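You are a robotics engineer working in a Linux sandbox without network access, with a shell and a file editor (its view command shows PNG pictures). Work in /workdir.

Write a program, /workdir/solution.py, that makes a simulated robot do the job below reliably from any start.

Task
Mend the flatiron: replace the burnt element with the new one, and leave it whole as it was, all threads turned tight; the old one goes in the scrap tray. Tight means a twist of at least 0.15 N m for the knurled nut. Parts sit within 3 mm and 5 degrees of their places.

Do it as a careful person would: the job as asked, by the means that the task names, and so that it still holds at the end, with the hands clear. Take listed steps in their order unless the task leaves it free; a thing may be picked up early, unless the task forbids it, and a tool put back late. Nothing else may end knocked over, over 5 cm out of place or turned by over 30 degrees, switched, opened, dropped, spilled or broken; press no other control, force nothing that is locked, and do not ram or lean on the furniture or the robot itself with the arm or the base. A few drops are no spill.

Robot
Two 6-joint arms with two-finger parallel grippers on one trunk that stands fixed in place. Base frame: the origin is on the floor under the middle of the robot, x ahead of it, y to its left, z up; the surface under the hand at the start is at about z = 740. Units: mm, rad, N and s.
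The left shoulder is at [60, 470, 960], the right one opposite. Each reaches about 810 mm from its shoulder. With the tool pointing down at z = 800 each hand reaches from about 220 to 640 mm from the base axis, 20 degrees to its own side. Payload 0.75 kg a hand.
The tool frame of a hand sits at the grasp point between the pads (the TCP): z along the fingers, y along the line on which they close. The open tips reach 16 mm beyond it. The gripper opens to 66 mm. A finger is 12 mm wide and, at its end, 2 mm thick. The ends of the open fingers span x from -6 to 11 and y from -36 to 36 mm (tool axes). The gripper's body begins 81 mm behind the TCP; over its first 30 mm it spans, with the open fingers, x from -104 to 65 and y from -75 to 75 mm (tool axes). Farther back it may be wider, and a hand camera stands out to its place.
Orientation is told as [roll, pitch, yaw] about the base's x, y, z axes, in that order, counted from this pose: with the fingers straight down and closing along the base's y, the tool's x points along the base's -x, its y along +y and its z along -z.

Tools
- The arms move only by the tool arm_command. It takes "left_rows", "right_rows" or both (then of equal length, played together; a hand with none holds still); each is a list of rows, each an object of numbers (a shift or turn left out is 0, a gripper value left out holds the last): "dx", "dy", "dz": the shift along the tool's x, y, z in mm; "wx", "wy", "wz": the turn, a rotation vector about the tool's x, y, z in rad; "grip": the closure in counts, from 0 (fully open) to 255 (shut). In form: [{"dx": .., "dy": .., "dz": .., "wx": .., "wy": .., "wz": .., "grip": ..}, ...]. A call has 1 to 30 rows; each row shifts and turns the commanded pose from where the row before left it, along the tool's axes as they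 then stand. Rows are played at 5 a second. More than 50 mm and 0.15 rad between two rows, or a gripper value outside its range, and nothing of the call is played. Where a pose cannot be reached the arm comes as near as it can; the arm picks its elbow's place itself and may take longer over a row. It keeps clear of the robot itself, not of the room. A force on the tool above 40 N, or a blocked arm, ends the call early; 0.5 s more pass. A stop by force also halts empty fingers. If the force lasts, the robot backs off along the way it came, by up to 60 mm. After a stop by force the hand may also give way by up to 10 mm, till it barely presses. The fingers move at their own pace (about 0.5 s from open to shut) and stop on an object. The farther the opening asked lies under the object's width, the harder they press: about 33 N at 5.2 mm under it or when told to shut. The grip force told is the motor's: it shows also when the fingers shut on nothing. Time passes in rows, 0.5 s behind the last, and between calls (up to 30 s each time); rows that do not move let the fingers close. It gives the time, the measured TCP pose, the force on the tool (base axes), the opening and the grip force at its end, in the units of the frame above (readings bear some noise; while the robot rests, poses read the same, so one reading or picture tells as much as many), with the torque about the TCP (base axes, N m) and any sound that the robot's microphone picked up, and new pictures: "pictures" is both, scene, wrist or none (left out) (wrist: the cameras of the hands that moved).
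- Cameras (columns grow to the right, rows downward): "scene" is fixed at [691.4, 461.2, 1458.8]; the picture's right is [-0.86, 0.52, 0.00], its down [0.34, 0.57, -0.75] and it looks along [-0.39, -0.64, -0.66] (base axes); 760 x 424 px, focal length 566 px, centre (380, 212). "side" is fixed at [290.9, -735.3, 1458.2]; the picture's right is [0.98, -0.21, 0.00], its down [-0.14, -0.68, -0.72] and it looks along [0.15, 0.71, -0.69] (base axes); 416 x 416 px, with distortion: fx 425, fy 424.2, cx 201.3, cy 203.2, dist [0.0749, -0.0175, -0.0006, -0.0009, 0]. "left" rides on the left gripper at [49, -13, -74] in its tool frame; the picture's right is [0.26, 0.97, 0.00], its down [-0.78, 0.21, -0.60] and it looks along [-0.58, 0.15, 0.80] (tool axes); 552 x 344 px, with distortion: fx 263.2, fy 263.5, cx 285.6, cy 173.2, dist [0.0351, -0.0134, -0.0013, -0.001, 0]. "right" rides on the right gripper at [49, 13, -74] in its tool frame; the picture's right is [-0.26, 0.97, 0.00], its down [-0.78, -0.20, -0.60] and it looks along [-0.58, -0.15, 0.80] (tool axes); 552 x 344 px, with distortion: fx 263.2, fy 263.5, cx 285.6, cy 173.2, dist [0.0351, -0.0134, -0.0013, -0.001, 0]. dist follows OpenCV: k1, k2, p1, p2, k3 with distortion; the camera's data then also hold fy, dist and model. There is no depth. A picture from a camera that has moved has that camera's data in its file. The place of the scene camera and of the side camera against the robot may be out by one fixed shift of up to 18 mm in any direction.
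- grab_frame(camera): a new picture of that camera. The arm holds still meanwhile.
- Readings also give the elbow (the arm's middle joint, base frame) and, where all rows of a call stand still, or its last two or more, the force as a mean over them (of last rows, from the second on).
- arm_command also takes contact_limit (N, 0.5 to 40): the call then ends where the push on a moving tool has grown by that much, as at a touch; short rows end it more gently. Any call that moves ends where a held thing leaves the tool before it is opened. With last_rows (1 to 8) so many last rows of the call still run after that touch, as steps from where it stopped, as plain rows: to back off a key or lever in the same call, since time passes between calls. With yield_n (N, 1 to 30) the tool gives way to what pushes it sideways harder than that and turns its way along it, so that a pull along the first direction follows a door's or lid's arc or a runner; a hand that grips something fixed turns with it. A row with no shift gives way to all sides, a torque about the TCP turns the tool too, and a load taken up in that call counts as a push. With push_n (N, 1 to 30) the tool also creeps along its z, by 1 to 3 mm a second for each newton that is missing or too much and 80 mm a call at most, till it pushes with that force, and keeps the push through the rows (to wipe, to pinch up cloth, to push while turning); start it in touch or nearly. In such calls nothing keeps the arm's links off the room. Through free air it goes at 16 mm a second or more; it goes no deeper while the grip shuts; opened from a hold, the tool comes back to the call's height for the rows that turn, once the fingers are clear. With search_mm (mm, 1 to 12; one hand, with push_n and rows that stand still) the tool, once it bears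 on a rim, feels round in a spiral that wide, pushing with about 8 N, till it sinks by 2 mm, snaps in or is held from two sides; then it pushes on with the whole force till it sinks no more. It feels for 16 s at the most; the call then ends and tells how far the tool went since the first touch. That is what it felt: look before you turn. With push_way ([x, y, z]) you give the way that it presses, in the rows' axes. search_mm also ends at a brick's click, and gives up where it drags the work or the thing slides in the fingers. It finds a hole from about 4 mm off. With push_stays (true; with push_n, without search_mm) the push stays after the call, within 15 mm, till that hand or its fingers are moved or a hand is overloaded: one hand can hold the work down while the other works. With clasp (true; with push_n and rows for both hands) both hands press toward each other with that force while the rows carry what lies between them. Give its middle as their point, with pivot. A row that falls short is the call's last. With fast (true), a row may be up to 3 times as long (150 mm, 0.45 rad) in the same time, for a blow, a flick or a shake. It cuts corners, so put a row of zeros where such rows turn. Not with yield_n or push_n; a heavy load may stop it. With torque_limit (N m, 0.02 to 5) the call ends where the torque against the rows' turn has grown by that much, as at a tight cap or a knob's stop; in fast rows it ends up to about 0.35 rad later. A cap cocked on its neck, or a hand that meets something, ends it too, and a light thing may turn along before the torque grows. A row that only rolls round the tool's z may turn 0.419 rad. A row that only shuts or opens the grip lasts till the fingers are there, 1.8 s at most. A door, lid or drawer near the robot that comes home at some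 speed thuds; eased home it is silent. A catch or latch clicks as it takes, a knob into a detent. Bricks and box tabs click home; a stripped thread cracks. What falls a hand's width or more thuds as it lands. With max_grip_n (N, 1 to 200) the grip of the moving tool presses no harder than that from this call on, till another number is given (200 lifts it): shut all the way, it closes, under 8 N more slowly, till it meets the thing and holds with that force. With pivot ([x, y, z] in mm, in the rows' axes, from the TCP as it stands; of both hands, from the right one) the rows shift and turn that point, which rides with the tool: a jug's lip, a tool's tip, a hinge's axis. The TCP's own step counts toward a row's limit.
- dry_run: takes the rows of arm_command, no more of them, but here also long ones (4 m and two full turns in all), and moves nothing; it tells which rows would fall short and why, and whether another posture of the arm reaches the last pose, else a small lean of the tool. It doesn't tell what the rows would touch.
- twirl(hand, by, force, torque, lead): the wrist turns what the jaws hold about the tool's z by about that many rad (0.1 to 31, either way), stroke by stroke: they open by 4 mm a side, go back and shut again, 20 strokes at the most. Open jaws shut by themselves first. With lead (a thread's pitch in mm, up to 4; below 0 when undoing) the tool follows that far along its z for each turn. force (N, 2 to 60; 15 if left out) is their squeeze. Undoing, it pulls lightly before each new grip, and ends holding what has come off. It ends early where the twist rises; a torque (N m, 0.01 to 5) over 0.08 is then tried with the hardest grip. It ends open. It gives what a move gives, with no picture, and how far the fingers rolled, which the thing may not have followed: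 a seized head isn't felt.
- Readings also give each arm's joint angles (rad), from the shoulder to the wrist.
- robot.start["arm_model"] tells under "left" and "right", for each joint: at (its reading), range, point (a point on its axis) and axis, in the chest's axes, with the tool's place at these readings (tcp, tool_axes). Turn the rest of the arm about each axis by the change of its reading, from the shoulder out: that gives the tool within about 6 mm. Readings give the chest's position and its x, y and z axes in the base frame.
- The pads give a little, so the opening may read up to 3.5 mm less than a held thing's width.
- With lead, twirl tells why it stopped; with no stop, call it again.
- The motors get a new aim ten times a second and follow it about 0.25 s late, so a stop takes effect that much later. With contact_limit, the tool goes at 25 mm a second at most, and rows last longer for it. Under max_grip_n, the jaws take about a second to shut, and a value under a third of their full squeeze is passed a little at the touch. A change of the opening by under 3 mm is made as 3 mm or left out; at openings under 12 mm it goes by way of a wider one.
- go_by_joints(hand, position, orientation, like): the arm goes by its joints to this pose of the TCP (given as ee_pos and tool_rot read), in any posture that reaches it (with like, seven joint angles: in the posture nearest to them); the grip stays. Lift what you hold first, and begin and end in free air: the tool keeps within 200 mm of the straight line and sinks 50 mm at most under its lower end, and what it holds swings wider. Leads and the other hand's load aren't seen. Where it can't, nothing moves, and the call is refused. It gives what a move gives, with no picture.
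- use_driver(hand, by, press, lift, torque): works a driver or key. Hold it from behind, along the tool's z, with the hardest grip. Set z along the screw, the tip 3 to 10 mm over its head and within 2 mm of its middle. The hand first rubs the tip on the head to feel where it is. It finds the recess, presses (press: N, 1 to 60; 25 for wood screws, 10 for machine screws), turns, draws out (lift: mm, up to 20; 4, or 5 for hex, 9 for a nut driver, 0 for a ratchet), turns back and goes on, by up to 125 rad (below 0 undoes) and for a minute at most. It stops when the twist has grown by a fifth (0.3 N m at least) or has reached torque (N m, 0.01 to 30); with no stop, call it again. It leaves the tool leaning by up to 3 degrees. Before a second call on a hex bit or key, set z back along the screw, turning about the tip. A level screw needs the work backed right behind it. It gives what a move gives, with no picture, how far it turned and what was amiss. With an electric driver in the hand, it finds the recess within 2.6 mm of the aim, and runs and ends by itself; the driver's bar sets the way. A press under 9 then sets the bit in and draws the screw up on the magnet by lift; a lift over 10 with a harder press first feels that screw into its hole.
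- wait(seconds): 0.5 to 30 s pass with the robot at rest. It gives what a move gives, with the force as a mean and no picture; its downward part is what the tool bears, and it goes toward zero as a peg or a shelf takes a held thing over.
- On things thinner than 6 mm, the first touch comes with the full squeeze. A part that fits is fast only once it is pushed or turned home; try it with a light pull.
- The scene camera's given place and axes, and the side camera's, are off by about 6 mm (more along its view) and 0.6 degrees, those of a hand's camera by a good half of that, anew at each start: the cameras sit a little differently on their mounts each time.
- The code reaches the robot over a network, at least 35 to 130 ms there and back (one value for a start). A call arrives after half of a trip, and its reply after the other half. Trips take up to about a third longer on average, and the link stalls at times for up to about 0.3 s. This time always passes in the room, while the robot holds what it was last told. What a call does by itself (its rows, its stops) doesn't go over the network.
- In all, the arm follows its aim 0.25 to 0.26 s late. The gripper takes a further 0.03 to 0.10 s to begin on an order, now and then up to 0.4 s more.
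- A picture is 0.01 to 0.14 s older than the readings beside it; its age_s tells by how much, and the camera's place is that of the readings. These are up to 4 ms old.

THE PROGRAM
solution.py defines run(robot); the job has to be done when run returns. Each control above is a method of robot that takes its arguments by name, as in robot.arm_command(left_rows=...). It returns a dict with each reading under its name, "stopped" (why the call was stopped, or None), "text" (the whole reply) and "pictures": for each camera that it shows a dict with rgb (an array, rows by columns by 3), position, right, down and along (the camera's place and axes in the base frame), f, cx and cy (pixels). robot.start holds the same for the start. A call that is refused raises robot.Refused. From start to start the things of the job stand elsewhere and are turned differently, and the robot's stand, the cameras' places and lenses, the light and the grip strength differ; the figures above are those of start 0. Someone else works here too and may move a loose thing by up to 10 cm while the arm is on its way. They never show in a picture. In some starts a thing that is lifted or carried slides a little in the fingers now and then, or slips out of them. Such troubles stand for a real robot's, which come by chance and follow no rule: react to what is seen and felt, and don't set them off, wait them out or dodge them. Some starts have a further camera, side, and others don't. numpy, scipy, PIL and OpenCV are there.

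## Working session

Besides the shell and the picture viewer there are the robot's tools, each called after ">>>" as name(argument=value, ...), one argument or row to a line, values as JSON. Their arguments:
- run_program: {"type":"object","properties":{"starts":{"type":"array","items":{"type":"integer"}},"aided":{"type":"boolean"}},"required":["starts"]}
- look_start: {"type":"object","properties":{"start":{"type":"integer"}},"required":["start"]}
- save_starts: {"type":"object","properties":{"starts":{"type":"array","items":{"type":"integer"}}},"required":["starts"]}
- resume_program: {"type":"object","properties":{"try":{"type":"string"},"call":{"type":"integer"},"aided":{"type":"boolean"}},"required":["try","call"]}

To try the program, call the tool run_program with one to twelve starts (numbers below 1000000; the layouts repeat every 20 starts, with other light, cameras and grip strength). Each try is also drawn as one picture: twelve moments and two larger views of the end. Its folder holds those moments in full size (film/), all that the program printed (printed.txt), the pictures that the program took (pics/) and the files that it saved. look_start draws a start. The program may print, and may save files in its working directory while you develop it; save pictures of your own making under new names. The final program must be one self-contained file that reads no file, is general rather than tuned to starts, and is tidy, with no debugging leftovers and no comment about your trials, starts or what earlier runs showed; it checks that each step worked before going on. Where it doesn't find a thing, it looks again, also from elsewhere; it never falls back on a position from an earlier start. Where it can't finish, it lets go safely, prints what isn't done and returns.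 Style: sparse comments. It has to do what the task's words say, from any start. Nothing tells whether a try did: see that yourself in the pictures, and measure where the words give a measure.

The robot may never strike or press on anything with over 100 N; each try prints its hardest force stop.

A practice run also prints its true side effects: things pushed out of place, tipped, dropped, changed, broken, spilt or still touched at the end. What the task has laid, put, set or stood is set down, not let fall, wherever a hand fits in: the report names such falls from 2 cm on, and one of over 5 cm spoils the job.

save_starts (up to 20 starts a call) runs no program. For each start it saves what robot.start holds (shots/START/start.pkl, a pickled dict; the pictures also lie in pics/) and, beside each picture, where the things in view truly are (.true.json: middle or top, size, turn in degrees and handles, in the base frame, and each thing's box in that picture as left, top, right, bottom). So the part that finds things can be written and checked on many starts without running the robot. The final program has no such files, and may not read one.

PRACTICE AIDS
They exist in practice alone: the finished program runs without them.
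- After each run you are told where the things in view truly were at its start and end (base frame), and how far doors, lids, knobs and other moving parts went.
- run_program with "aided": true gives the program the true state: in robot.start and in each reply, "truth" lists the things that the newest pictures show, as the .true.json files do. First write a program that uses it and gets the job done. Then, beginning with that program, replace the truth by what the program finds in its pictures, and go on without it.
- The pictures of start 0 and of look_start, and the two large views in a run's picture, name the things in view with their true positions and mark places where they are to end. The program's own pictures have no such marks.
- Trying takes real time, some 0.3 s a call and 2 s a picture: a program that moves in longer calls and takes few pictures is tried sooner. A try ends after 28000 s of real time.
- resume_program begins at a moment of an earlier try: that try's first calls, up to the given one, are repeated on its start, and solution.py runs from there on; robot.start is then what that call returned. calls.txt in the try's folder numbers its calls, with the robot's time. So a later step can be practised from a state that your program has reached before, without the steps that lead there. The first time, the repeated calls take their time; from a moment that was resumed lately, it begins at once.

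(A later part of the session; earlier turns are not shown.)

>>> run_program(
  starts=[349,345,359,352,354,355,342,344,346,348,357,358],
  aided=true,
)

```text
start 349: the program ran to its end; ended at 1225 s after 549 calls; force stops 0; side effects: none; picture: runs/030_start349/film.png
truly, at the start (base frame, mm): new element middle [410.0, 206.0, 773.0], turned -90.0 degrees; iron cover middle [410.0, -38.0, 804.0], turned -90.0 degrees; knurled nut middle [410.0, -102.0, 802.0], turned -90.0 degrees; knurled nut middle [410.0, 53.0, 802.0], turned -90.0 degrees; scrap top [470.0, -243.0, 756.0], turned -90.0 degrees; sole plate middle [410.0, -39.0, 779.0], turned -90.0 degrees; scrap tray middle [470.0, -243.0, 763.0], turned -90.0 degrees; iron repair board middle [470.0, 0.0, 751.0], turned -90.0 degrees; thread cop middle [440.0, 375.0, 775.0], turned -90.0 degrees; binding tape roll middle [358.0, 375.0, 750.0], turned -90.0 degrees; wedge pusher middle [522.0, 375.0, 791.0], turned -90.0 degrees; coil drift middle [582.0, 375.0, 803.0], turned -90.0 degrees; tool stand middle [552.0, 375.0, 754.0], turned -90.0 degrees
truly, at the end (base frame, mm): new element middle [410.0, -34.0, 773.0], turned -90.0 degrees; iron cover middle [411.0, -36.0, 804.0], turned -91.0 degrees; knurled nut middle [411.0, -101.0, 802.0], turned 175.0 degrees; knurled nut middle [411.0, 54.0, 802.0], turned -155.0 degrees; burnt element middle [471.0, -241.0, 767.0], turned 180.0 degrees; scrap top [471.0, -243.0, 756.0], turned -90.0 degrees; thread cop middle [440.0, 375.0, 775.0], turned -90.0 degrees; binding tape roll middle [358.0, 375.0, 750.0], turned -90.0 degrees; wedge pusher middle [522.0, 375.0, 791.0], turned -90.0 degrees; duster middle [453.0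, 563.0, 771.0], its own corners [[436.0, 565.0, 751.0], [471.0, 477.0, 764.0], [453.0, 604.0, 767.0], [483.0, 662.0, 768.0]], 18% lying open; coil drift middle [582.0, 375.0, 803.0], turned -90.0 degrees; tool stand middle [552.0, 375.0, 754.0], turned -90.0 degrees; scrap tray middle [471.0, -243.0, 763.0], turned -90.0 degrees; caddy middle [480.0, 550.0, 790.0], turned -90.0 degrees
done

start 345: the program ran to its end; ended at 1271 s after 589 calls; force stops 0; side effects: none; picture: runs/030_start345/film.png
truly, at the start (base frame, mm): new element middle [460.0, 206.0, 773.0], turned -90.0 degrees; iron cover middle [460.0, -38.0, 804.0], turned -90.0 degrees; knurled nut middle [460.0, -102.0, 802.0], turned -90.0 degrees; knurled nut middle [460.0, 53.0, 802.0], turned -90.0 degrees; scrap top [520.0, -243.0, 756.0], turned -90.0 degrees; sole plate middle [460.0, -39.0, 779.0], turned -90.0 degrees; iron repair board middle [520.0, 0.0, 751.0], turned -90.0 degrees; scrap tray middle [520.0, -243.0, 763.0], turned -90.0 degrees; binding tape roll middle [408.0, 375.0, 750.0], turned -90.0 degrees; thread cop middle [490.0, 375.0, 775.0], turned -90.0 degrees; wedge pusher middle [572.0, 375.0, 791.0], turned -90.0 degrees
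truly, at the end (base frame, mm): new element middle [460.0, -35.0, 773.0], turned -91.0 degrees; iron cover middle [460.0, -38.0, 804.0], turned -92.0 degrees; knurled nut middle [459.0, -103.0, 802.0], turned 113.0 degrees; knurled nut middle [462.0, 52.0, 802.0], turned -137.0 degrees; burnt element middle [521.0, -242.0, 767.0], turned 180.0 degrees; scrap top [520.0, -243.0, 756.0], turned -90.0 degrees; binding tape roll middle [408.0, 375.0, 750.0], turned -90.0 degrees; thread cop middle [490.0, 375.0, 775.0], turned -90.0 degrees; wedge pusher middle [572.0, 375.0, 791.0], turned -90.0 degrees; duster middle [503.0, 563.0, 771.0], its own corners [[486.0, 565.0, 751.0], [521.0, 477.0, 764.0], [503.0, 604.0, 767.0], [533.0, 662.0, 768.0]], 18% lying open; scrap tray middle [520.0, -243.0, 763.0], turned -90.0 degrees; coil drift middle [632.0, 375.0, 803.0], turned -90.0 degrees; tool stand middle [602.0, 375.0, 754.0], turned -90.0 degrees; caddy middle [530.0, 550.0, 790.0], turned -90.0 degrees
done

start 359: the program ran to its end; ended at 1244 s after 588 calls; force stops 0; side effects: none; picture: runs/030_start359/film.png
truly, at the start (base frame, mm): new element middle [410.0, 206.0, 773.0], turned -90.0 degrees; iron cover middle [410.0, -38.0, 804.0], turned -90.0 degrees; knurled nut middle [410.0, -102.0, 802.0], turned -90.0 degrees; knurled nut middle [410.0, 53.0, 802.0], turned -90.0 degrees; scrap top [470.0, -243.0, 756.0], turned -90.0 degrees; sole plate middle [410.0, -39.0, 779.0], turned -90.0 degrees; iron repair board middle [470.0, 0.0, 751.0], turned -90.0 degrees; thread cop middle [440.0, 375.0, 775.0], turned -90.0 degrees; binding tape roll middle [358.0, 375.0, 750.0], turned -90.0 degrees; wedge pusher middle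 [522.0, 375.0, 791.0], turned -90.0 degrees; scrap tray middle [470.0, -243.0, 763.0], turned -90.0 degrees; coil drift middle [582.0, 375.0, 803.0], turned -90.0 degrees; tool stand middle [552.0, 375.0, 754.0], turned -90.0 degrees
truly, at the end (base frame, mm): new element middle [411.0, -35.0, 773.0], turned -90.0 degrees; iron cover middle [411.0, -37.0, 804.0], turned -90.0 degrees; knurled nut middle [410.0, -102.0, 802.0], turned -91.0 degrees; knurled nut middle [411.0, 53.0, 802.0], turned 12.0 degrees; burnt element middle [475.0, -241.0, 767.0], turned 179.0 degrees; scrap top [470.0, -243.0, 756.0], turned -90.0 degrees; binding tape roll middle [358.0, 375.0, 750.0], turned -90.0 degrees; thread cop middle [440.0, 375.0, 775.0], turned -90.0 degrees; wedge pusher middle [522.0, 375.0, 791.0], turned -90.0 degrees; duster middle [453.0, 563.0, 771.0], its own corners [[436.0, 565.0, 751.0], [471.0, 477.0, 764.0], [453.0, 604.0, 767.0], [483.0, 662.0, 768.0]], 18% lying open; coil drift middle [582.0, 375.0, 803.0], turned -90.0 degrees; scrap tray middle [470.0, -243.0, 763.0], turned -90.0 degrees; tool stand middle [552.0, 375.0, 754.0], turned -90.0 degrees; caddy middle [480.0, 550.0, 790.0], turned -90.0 degrees
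done

start 352: the program ran to its end; ended at 1447 s after 759 calls; force stops 0; side effects: none; picture: runs/030_start352/film.png
truly, at the start (base frame, mm): new element middle [460.0, 106.0, 773.0], turned -90.0 degrees; iron cover middle [460.0, -138.0, 804.0], turned -90.0 degrees; knurled nut middle [460.0, -202.0, 802.0], turned -90.0 degrees; knurled nut middle [460.0, -47.0, 802.0], turned -90.0 degrees; scrap top [520.0, -343.0, 756.0], turned -90.0 degrees; scrap tray middle [520.0, -343.0, 763.0], turned -90.0 degrees; binding tape roll middle [408.0, 275.0, 750.0], turned -90.0 degrees; thread cop middle [490.0, 275.0, 775.0], turned -90.0 degrees; sole plate middle [460.0, -139.0, 779.0], turned -90.0 degrees; wedge pusher middle [572.0, 275.0, 791.0], turned -90.0 degrees; iron repair board middle [520.0, -100.0, 751.0], turned -90.0 degrees; coil drift middle [632.0, 275.0, 803.0], turned -90.0 degrees; tool stand middle [602.0, 275.0, 754.0], turned -90.0 degrees
truly, at the end (base frame, mm): new element middle [460.0, -133.0, 773.0], turned -91.0 degrees; iron cover middle [461.0, -135.0, 804.0], turned -91.0 degrees; knurled nut middle [460.0, -199.0, 802.0], turned 97.0 degrees; knurled nut middle [462.0, -44.0, 802.0], turned -10.0 degrees; burnt element middle [520.0, -341.0, 767.0], turned -180.0 degrees; scrap top [521.0, -341.0, 756.0], turned -90.0 degrees; duster middle [503.0, 463.0, 771.0], its own corners [[486.0, 465.0, 751.0], [521.0, 377.0, 764.0], [503.0, 504.0, 767.0], [533.0, 562.0, 768.0]], 18% lying open; binding tape roll middle [408.0, 275.0, 750.0], turned -90.0 degrees; thread cop middle [490.0, 275.0, 775.0], turned -90.0 degrees; scrap tray middle [521.0, -341.0, 763.0], turned -90.0 degrees; wedge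 pusher middle [572.0, 275.0, 791.0], turned -90.0 degrees; caddy middle [530.0, 450.0, 790.0], turned -90.0 degrees; coil drift middle [632.0, 275.0, 803.0], turned -90.0 degrees; tool stand middle [602.0, 275.0, 754.0], turned -90.0 degrees; sole plate middle [461.0, -136.0, 779.0], turned -91.0 degrees; iron repair board middle [522.0, -98.0, 751.0], turned -90.0 degrees
done

start 354: the program ran to its end; ended at 1329 s after 702 calls; force stops 0; side effects: none; picture: runs/030_start354/film.png
truly, at the start (base frame, mm): new element middle [460.0, 106.0, 773.0], turned -90.0 degrees; iron cover middle [460.0, -138.0, 804.0], turned -90.0 degrees; knurled nut middle [460.0, -202.0, 802.0], turned -90.0 degrees; knurled nut middle [460.0, -47.0, 802.0], turned -90.0 degrees; scrap top [520.0, -343.0, 756.0], turned -90.0 degrees; sole plate middle [460.0, -139.0, 779.0], turned -90.0 degrees; iron repair board middle [520.0, -100.0, 751.0], turned -90.0 degrees; binding tape roll middle [408.0, 275.0, 750.0], turned -90.0 degrees; thread cop middle [490.0, 275.0, 775.0], turned -90.0 degrees; wedge pusher middle [572.0, 275.0, 791.0], turned -90.0 degrees; scrap tray middle [520.0, -343.0, 763.0], turned -90.0 degrees; coil drift middle [632.0, 275.0, 803.0], turned -90.0 degrees; tool stand middle [602.0, 275.0, 754.0], turned -90.0 degrees
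truly, at the end (base frame, mm): new element middle [459.0, -134.0, 773.0], turned -90.0 degrees; iron cover middle [460.0, -137.0, 804.0], turned -90.0 degrees; knurled nut middle [460.0, -201.0, 802.0], turned -177.0 degrees; knurled nut middle [461.0, -46.0, 802.0], turned -167.0 degrees; burnt element middle [521.0, -340.0, 767.0], turned 180.0 degrees; scrap top [520.0, -342.0, 756.0], turned -90.0 degrees; duster middle [503.0, 463.0, 771.0], its own corners [[486.0, 465.0, 751.0], [521.0, 377.0, 764.0], [503.0, 504.0, 767.0], [533.0, 562.0, 768.0]], 18% lying open; binding tape roll middle [408.0, 275.0, 750.0], turned -90.0 degrees; thread cop middle [490.0, 275.0, 775.0], turned -90.0 degrees; scrap tray middle [520.0, -342.0, 763.0], turned -90.0 degrees; wedge pusher middle [572.0, 275.0, 791.0], turned -90.0 degrees; caddy middle [530.0, 450.0, 790.0], turned -90.0 degrees; coil drift middle [632.0, 275.0, 803.0], turned -90.0 degrees; tool stand middle [602.0, 275.0, 754.0], turned -90.0 degrees; sole plate middle [460.0, -138.0, 779.0], turned -90.0 degrees
the cover jams on the studs; trying again
done

start 355: the program ran to its end; ended at 1290 s after 654 calls; force stops 0; side effects: none; picture: runs/030_start355/film.png
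truly, at the start (base frame, mm): new element middle [410.0, 156.0, 773.0], turned -90.0 degrees; iron cover middle [410.0, -88.0, 804.0], turned -90.0 degrees; knurled nut middle [410.0, -152.0, 802.0], turned -90.0 degrees; knurled nut middle [410.0, 3.0, 802.0], turned -90.0 degrees; scrap top [470.0, -293.0, 756.0], turned -90.0 degrees; scrap tray middle [470.0, -293.0, 763.0], turned -90.0 degrees; sole plate middle [410.0, -89.0, 779.0], turned -90.0 degrees; iron repair board middle [470.0, -50.0, 751.0], turned -90.0 degrees; binding tape roll middle [358.0, 325.0, 750.0], turned -90.0 degrees; thread cop middle [440.0, 325.0, 775.0], turned -90.0 degrees; wedge pusher middle [522.0, 325.0, 791.0], turned -90.0 degrees
truly, at the end (base frame, mm): new element middle [410.0, -82.0, 773.0], turned -91.0 degrees; iron cover middle [411.0, -85.0, 804.0], turned -91.0 degrees; knurled nut middle [409.0, -150.0, 802.0], turned -135.0 degrees; knurled nut middle [412.0, 5.0, 802.0], turned 28.0 degrees; burnt element middle [473.0, -290.0, 767.0], turned -180.0 degrees; scrap top [471.0, -292.0, 756.0], turned -90.0 degrees; binding tape roll middle [358.0, 325.0, 750.0], turned -90.0 degrees; thread cop middle [440.0, 325.0, 775.0], turned -90.0 degrees; duster middle [453.0, 513.0, 771.0], its own corners [[436.0, 515.0, 751.0], [471.0, 427.0, 764.0], [453.0, 554.0, 767.0], [483.0, 612.0, 768.0]], 18% lying open; wedge pusher middle [522.0, 325.0, 791.0], turned -90.0 degrees; scrap tray middle [471.0, -292.0, 763.0], turned -90.0 degrees; caddy middle [480.0, 500.0, 790.0], turned -90.0 degrees; coil drift middle [582.0, 325.0, 803.0], turned -90.0 degrees; tool stand middle [552.0, 325.0, 754.0], turned -90.0 degrees; sole plate middle [411.0, -86.0, 779.0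], turned -91.0 degrees
the left arm cannot reach [412.  -5. 835.]; trying again
done

start 342: the program ran to its end; ended at 1195 s after 556 calls; force stops 0; side effects: none; picture: runs/030_start342/film.png
truly, at the start (base frame, mm): new element middle [360.0, 206.0, 773.0], turned -90.0 degrees; iron cover middle [360.0, -38.0, 804.0], turned -90.0 degrees; knurled nut middle [360.0, -102.0, 802.0], turned -90.0 degrees; knurled nut middle [360.0, 53.0, 802.0], turned -90.0 degrees; scrap top [420.0, -243.0, 756.0], turned -90.0 degrees; sole plate middle [360.0, -39.0, 779.0], turned -90.0 degrees; iron repair board middle [420.0, 0.0, 751.0], turned -90.0 degrees; scrap tray middle [420.0, -243.0, 763.0], turned -90.0 degrees; thread cop middle [390.0, 375.0, 775.0], turned -90.0 degrees; wedge pusher middle [472.0, 375.0, 791.0], turned -90.0 degrees; binding tape roll middle [308.0, 375.0, 750.0], turned -90.0 degrees; coil drift middle [532.0, 375.0, 803.0], turned -90.0 degrees; tool stand middle [502.0, 375.0, 754.0], turned -90.0 degrees; flatiron leaflet middle [698.0, -87.0, 873.0], turned -88.0 degrees
truly, at the end (base frame, mm): new element middle [360.0, -36.0, 773.0], turned -91.0 degrees; iron cover middle [360.0, -39.0, 804.0], turned -91.0 degrees; knurled nut middle [359.0, -103.0, 802.0], turned 162.0 degrees; knurled nut middle [362.0, 52.0, 802.0], turned 66.0 degrees; burnt element middle [421.0, -242.0, 767.0], turned -179.0 degrees; scrap top [420.0, -243.0, 756.0], turned -90.0 degrees; thread cop middle [390.0, 375.0, 775.0], turned -90.0 degrees; wedge pusher middle [472.0, 375.0, 791.0], turned -90.0 degrees; binding tape roll middle [308.0, 375.0, 750.0], turned -90.0 degrees; coil drift middle [532.0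, 375.0, 803.0], turned -90.0 degrees; duster middle [403.0, 563.0, 771.0], its own corners [[386.0, 565.0, 751.0], [421.0, 477.0, 764.0], [403.0, 604.0, 767.0], [433.0, 662.0, 768.0]], 18% lying open; tool stand middle [502.0, 375.0, 754.0], turned -90.0 degrees; caddy middle [430.0, 550.0, 790.0], turned -90.0 degrees; scrap tray middle [420.0, -243.0, 763.0], turned -90.0 degrees; caddy leaflet middle [734.0, 470.0, 873.0], turned -90.0 degrees
done

start 344: the program ran to its end; ended at 1318 s after 600 calls; force stops 0; side effects: none; picture: runs/030_start344/film.png
truly, at the start (base frame, mm): new element middle [360.0, 206.0, 773.0], turned -90.0 degrees; iron cover middle [360.0, -38.0, 804.0], turned -90.0 degrees; knurled nut middle [360.0, -102.0, 802.0], turned -90.0 degrees; knurled nut middle [360.0, 53.0, 802.0], turned -90.0 degrees; scrap top [420.0, -243.0, 756.0], turned -90.0 degrees; sole plate middle [360.0, -39.0, 779.0], turned -90.0 degrees; iron repair board middle [420.0, 0.0, 751.0], turned -90.0 degrees; scrap tray middle [420.0, -243.0, 763.0], turned -90.0 degrees; wedge pusher middle [472.0, 375.0, 791.0], turned -90.0 degrees; thread cop middle [390.0, 375.0, 775.0], turned -90.0 degrees; binding tape roll middle [308.0, 375.0, 750.0], turned -90.0 degrees; coil drift middle [532.0, 375.0, 803.0], turned -90.0 degrees; tool stand middle [502.0, 375.0, 754.0], turned -90.0 degrees; flatiron leaflet middle [723.0, 25.0, 873.0], turned -91.0 degrees
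truly, at the end (base frame, mm): new element middle [361.0, -37.0, 773.0], turned -91.0 degrees; iron cover middle [361.0, -39.0, 804.0], turned -91.0 degrees; knurled nut middle [360.0, -104.0, 802.0], turned 122.0 degrees; knurled nut middle [362.0, 51.0, 802.0], turned 173.0 degrees; burnt element middle [421.0, -242.0, 767.0], turned -180.0 degrees; scrap top [420.0, -243.0, 756.0], turned -90.0 degrees; thread cop middle [390.0, 375.0, 775.0], turned -90.0 degrees; wedge pusher middle [472.0, 375.0, 791.0], turned -90.0 degrees; binding tape roll middle [308.0, 375.0, 750.0], turned -90.0 degrees; coil drift middle [532.0, 375.0, 803.0], turned -90.0 degrees; duster middle [403.0, 563.0, 771.0], its own corners [[386.0, 565.0, 751.0], [421.0, 477.0, 764.0], [403.0, 604.0, 767.0], [433.0, 662.0, 768.0]], 18% lying open; tool stand middle [502.0, 375.0, 754.0], turned -90.0 degrees; caddy middle [430.0, 550.0, 790.0], turned -90.0 degrees; scrap tray middle [420.0, -243.0, 763.0], turned -90.0 degrees; caddy leaflet middle [734.0, 470.0, 873.0], turned -90.0 degrees
the cover slipped out of the fingers; trying again
done

start 346: the program ran to its end; ended at 1130 s after 518 calls; force stops 0; side effects: none; picture: runs/030_start346/film.png
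truly, at the start (base frame, mm): new element middle [360.0, 206.0, 773.0], turned -90.0 degrees; iron cover middle [360.0, -38.0, 804.0], turned -90.0 degrees; knurled nut middle [360.0, -102.0, 802.0], turned -90.0 degrees; knurled nut middle [360.0, 53.0, 802.0], turned -90.0 degrees; scrap top [420.0, -243.0, 756.0], turned -90.0 degrees; sole plate middle [360.0, -39.0, 779.0], turned -90.0 degrees; scrap tray middle [420.0, -243.0, 763.0], turned -90.0 degrees; iron repair board middle [420.0, 0.0, 751.0], turned -90.0 degrees; thread cop middle [390.0, 375.0, 775.0], turned -90.0 degrees; binding tape roll middle [308.0, 375.0, 750.0], turned -90.0 degrees; flatiron leaflet middle [704.0, 3.0, 873.0], turned -92.0 degrees
truly, at the end (base frame, mm): new element middle [361.0, -35.0, 773.0], turned -91.0 degrees; iron cover middle [361.0, -37.0, 804.0], turned -92.0 degrees; knurled nut middle [359.0, -102.0, 802.0], turned 174.0 degrees; knurled nut middle [363.0, 53.0, 802.0], turned -57.0 degrees; burnt element middle [423.0, -242.0, 767.0], turned 180.0 degrees; scrap top [420.0, -243.0, 756.0], turned -90.0 degrees; thread cop middle [390.0, 375.0, 775.0], turned -90.0 degrees; binding tape roll middle [308.0, 375.0, 750.0], turned -90.0 degrees; duster middle [403.0, 563.0, 771.0], its own corners [[386.0, 565.0, 751.0], [421.0, 477.0, 764.0], [403.0, 604.0, 767.0], [433.0, 662.0, 768.0]], 18% lying open; coil drift middle [532.0, 375.0, 803.0], turned -90.0 degrees; caddy middle [430.0, 550.0, 790.0], turned -90.0 degrees; scrap tray middle [420.0, -243.0, 763.0], turned -90.0 degrees; caddy leaflet middle [734.0, 470.0, 873.0], turned -90.0 degrees
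done

start 348: the program ran to its end; ended at 1209 s after 564 calls; force stops 0; side effects: none; picture: runs/030_start348/film.png
truly, at the start (base frame, mm): new element middle [360.0, 206.0, 773.0], turned -90.0 degrees; iron cover middle [360.0, -38.0, 804.0], turned -90.0 degrees; knurled nut middle [360.0, -102.0, 802.0], turned -90.0 degrees; knurled nut middle [360.0, 53.0, 802.0], turned -90.0 degrees; scrap top [420.0, -243.0, 756.0], turned -90.0 degrees; scrap tray middle [420.0, -243.0, 763.0], turned -90.0 degrees; sole plate middle [360.0, -38.0, 779.0], turned -90.0 degrees; iron repair board middle [420.0, 0.0, 751.0], turned -90.0 degrees; thread cop middle [390.0, 375.0, 775.0], turned -90.0 degrees; binding tape roll middle [308.0, 375.0, 750.0], turned -90.0 degrees; wedge pusher middle [472.0, 375.0, 791.0], turned -90.0 degrees
truly, at the end (base frame, mm): new element middle [360.0, -34.0, 773.0], turned -89.0 degrees; iron cover middle [360.0, -37.0, 804.0], turned -90.0 degrees; knurled nut middle [361.0, -101.0, 802.0], turned 135.0 degrees; knurled nut middle [360.0, 54.0, 802.0], turned -175.0 degrees; burnt element middle [419.0, -241.0, 767.0], turned 179.0 degrees; scrap top [421.0, -242.0, 756.0], turned -90.0 degrees; thread cop middle [390.0, 375.0, 775.0], turned -90.0 degrees; wedge pusher middle [472.0, 375.0, 791.0], turned -90.0 degrees; binding tape roll middle [308.0, 375.0, 750.0], turned -90.0 degrees; coil drift middle [532.0, 375.0, 803.0], turned -90.0 degrees; duster middle [403.0, 563.0, 771.0], its own corners [[386.0, 565.0, 751.0], [421.0, 477.0, 764.0], [403.0, 604.0, 767.0], [433.0, 663.0, 768.0]], 18% lying open; tool stand middle [502.0, 375.0, 754.0], turned -90.0 degrees; scrap tray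 middle [421.0, -242.0, 763.0], turned -90.0 degrees; caddy middle [430.0, 550.0, 790.0], turned -90.0 degrees; caddy leaflet middle [734.0, 470.0, 873.0], turned -90.0 degrees
done

start 357: the program ran to its end; ended at 1175 s after 558 calls; force stops 0; side effects: none; picture: runs/030_start357/film.png
truly, at the start (base frame, mm): new element middle [360.0, 206.0, 773.0], turned -90.0 degrees; iron cover middle [360.0, -38.0, 804.0], turned -90.0 degrees; knurled nut middle [360.0, -102.0, 802.0], turned -90.0 degrees; knurled nut middle [360.0, 53.0, 802.0], turned -90.0 degrees; scrap top [420.0, -243.0, 756.0], turned -90.0 degrees; scrap tray middle [420.0, -243.0, 763.0], turned -90.0 degrees; sole plate middle [360.0, -39.0, 779.0], turned -90.0 degrees; iron repair board middle [420.0, 0.0, 751.0], turned -90.0 degrees; flatiron leaflet middle [710.0, -5.0, 873.0], turned -84.0 degrees; thread cop middle [390.0, 375.0, 775.0], turned -90.0 degrees; binding tape roll middle [308.0, 375.0, 750.0], turned -90.0 degrees; wedge pusher middle [472.0, 375.0, 791.0], turned -90.0 degrees
truly, at the end (base frame, mm): new element middle [360.0, -36.0, 773.0], turned -92.0 degrees; iron cover middle [360.0, -38.0, 804.0], turned -92.0 degrees; knurled nut middle [359.0, -103.0, 802.0], turned -167.0 degrees; knurled nut middle [362.0, 52.0, 802.0], turned 178.0 degrees; burnt element middle [422.0, -241.0, 767.0], turned -180.0 degrees; scrap top [420.0, -243.0, 756.0], turned -90.0 degrees; thread cop middle [390.0, 375.0, 775.0], turned -90.0 degrees; wedge pusher middle [472.0, 375.0, 791.0], turned -90.0 degrees; binding tape roll middle [308.0, 375.0, 750.0], turned -90.0 degrees; coil drift middle [532.0, 375.0, 803.0], turned -90.0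 degrees; tool stand middle [502.0, 375.0, 754.0], turned -90.0 degrees; caddy middle [430.0, 550.0, 790.0], turned -90.0 degrees; scrap tray middle [420.0, -243.0, 763.0], turned -90.0 degrees; caddy leaflet middle [734.0, 470.0, 873.0], turned -90.0 degrees
done

start 358: the program ran to its end; ended at 1279 s after 594 calls; force stops 0; side effects: none; picture: runs/030_start358/film.png
truly, at the start (base frame, mm): new element middle [360.0, 206.0, 773.0], turned -90.0 degrees; iron cover middle [360.0, -38.0, 804.0], turned -90.0 degrees; knurled nut middle [360.0, -102.0, 802.0], turned -90.0 degrees; knurled nut middle [360.0, 53.0, 802.0], turned -90.0 degrees; scrap top [420.0, -243.0, 756.0], turned -90.0 degrees; scrap tray middle [420.0, -243.0, 763.0], turned -90.0 degrees; sole plate middle [360.0, -38.0, 779.0], turned -90.0 degrees; iron repair board middle [420.0, 0.0, 751.0], turned -90.0 degrees; thread cop middle [390.0, 375.0, 775.0], turned -90.0 degrees; wedge pusher middle [472.0, 375.0, 791.0], turned -90.0 degrees; binding tape roll middle [308.0, 375.0, 750.0], turned -90.0 degrees; coil drift middle [532.0, 375.0, 803.0], turned -90.0 degrees; tool stand middle [502.0, 375.0, 754.0], turned -90.0 degrees
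truly, at the end (base frame, mm): new element middle [360.0, -36.0, 773.0], turned -91.0 degrees; iron cover middle [361.0, -38.0, 804.0], turned -91.0 degrees; knurled nut middle [359.0, -103.0, 802.0], turned 84.0 degrees; knurled nut middle [362.0, 52.0, 802.0], turned 153.0 degrees; burnt element middle [422.0, -241.0, 767.0], turned 180.0 degrees; scrap top [421.0, -243.0, 756.0], turned -90.0 degrees; thread cop middle [390.0, 375.0, 775.0], turned -90.0 degrees; wedge pusher middle [472.0, 375.0, 791.0], turned -90.0 degrees; binding tape roll middle [308.0, 375.0, 750.0], turned -90.0 degrees; coil drift middle [532.0, 375.0, 803.0], turned -90.0 degrees; duster middle [403.0, 563.0, 771.0], its own corners [[386.0, 565.0, 751.0], [421.0, 477.0, 764.0], [403.0, 604.0, 767.0], [433.0, 663.0, 768.0]], 18% lying open; tool stand middle [502.0, 375.0, 754.0], turned -90.0 degrees; caddy middle [430.0, 550.0, 790.0], turned -90.0 degrees; scrap tray middle [421.0, -243.0, 763.0], turned -90.0 degrees; caddy leaflet middle [734.0, 470.0, 873.0], turned -90.0 degrees
done
```

```bash
cd /workdir && cat dev/final.sh && dev/final.sh && wc -l solution.py && sed -n 1,120p solution.py
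```

```text
#!/bin/sh
cd /workdir; cat dev/a_geom.py dev/b_arm.py dev/c_shapes.py dev/c_vision.py dev/d_bench.py dev/f_job.py dev/g_run.py > ${1:-solution.py}; python3 tmp/lint.py ${1:-solution.py}; wc -l ${1:-solution.py}
undefined set()
attrs set()
once ['run']
long []
1702 solution.py
1702 solution.py
"""Replace the burnt element of a flatiron with two soft arms and their wrist cameras."""
import contextlib
import copy
import itertools
import math
from collections import namedtuple
from functools import partial

import cv2
import numpy as np
from scipy import ndimage, sparse, spatial
from scipy.spatial.transform import Rotation

DOWN = np.diag([-1.0, 1.0, -1.0])
UP = np.array([0.0, 0.0, 1.0])


class Trouble(Exception):
    """A step did not work and could not be put right."""


class Slip(Trouble):
    """A step went wrong and can be tried again."""


# ---------------------------------------------------------------- geometry

def rot(v):
    return cv2.Rodrigues(np.asarray(v, float).reshape(3, 1))[0]


def rotvec(R):
    return Rotation.from_matrix(R[:3, :3]).as_rotvec()


def frame(p=(0, 0, 0), R=None):
    T = np.eye(4)
    T[:3, 3] = p
    if R is not None:
        T[:3, :3] = R
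    return T


def flat(x, y, z, yaw):
    return frame((x, y, z), rot((0, 0, yaw)))


def inv(T):
    return frame(-T[:3, :3].T @ T[:3, 3], T[:3, :3].T)


def apply(T, pts):
    return np.asarray(pts, float) @ T[:3, :3].T + T[:3, 3]


def shifted(T, d):
    return frame(T[:3, 3] + d, T[:3, :3])


def raised(T, dz):
    return shifted(T, UP * dz)


def between(A, B, s):
    return frame(A[:3, 3] + s * (B[:3, 3] - A[:3, 3]), A[:3, :3] @ rot(s * rotvec(inv(A) @ B)))


def apart(A, B):
    """Distance and angle between two poses."""
    return np.linalg.norm(A[:3, 3] - B[:3, 3]), np.linalg.norm(rotvec(inv(A) @ B))


def yaw_of(T):
    return math.atan2(T[1, 0], T[0, 0])


def wrap(a):
    return (a + math.pi) % (2 * math.pi) - math.pi


def unit(v):
    v = np.asarray(v, float)
    return v / np.linalg.norm(v, axis=-1, keepdims=True)


def twisted(T, d):
    return frame(T[:3, 3] + d[:3], rot(d[3:]) @ T[:3, :3])


def twist(T, ref):
    return np.r_[T[:3, 3] - ref[:3, 3], rotvec(T @ inv(ref))]


def spread(side, height, tilt, yaw):
    """How uncertain a pose is, in mm and degrees."""
    return np.r_[side, side, height, np.radians([tilt, tilt, yaw])]


def hand_pose(p, heading, pitch=0.0, roll=0.0):
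    """Fingers down, camera looking along heading; pitch leans the fingers that way, roll sideways."""
    return frame(p, rot((0, 0, heading)) @ rot((roll, 0, 0)) @ rot((0, -pitch, 0)) @ DOWN)


def camera_pose(picture):
    axes = np.array([picture[k] for k in ("right", "down", "along")]).T
    return frame(picture["position"], Rotation.from_matrix(axes).as_matrix())


class Chain:
    """Kinematics of one arm, in the terms of its motor readings."""

    def __init__(self, start, side):
        m = start["arm_model"][side]
        chest = frame(start["chest position"], np.array(start["chest axes"], float).T)
        self.live = [j for j, a in enumerate(m["axis"]) if np.linalg.norm(a) > 0.5]
        self.axes = unit(np.array(m["axis"])[self.live]) @ chest[:3, :3].T
        self.points = apply(chest, np.array(m["point"])[self.live])
        self.at = np.array(m["at"])[self.live]
        self.range = np.array(m["range"])[self.live]
        self.tool = chest @ frame(m["tcp"], Rotation.from_matrix(np.array(m["tool_axes"]).T).as_matrix())
```

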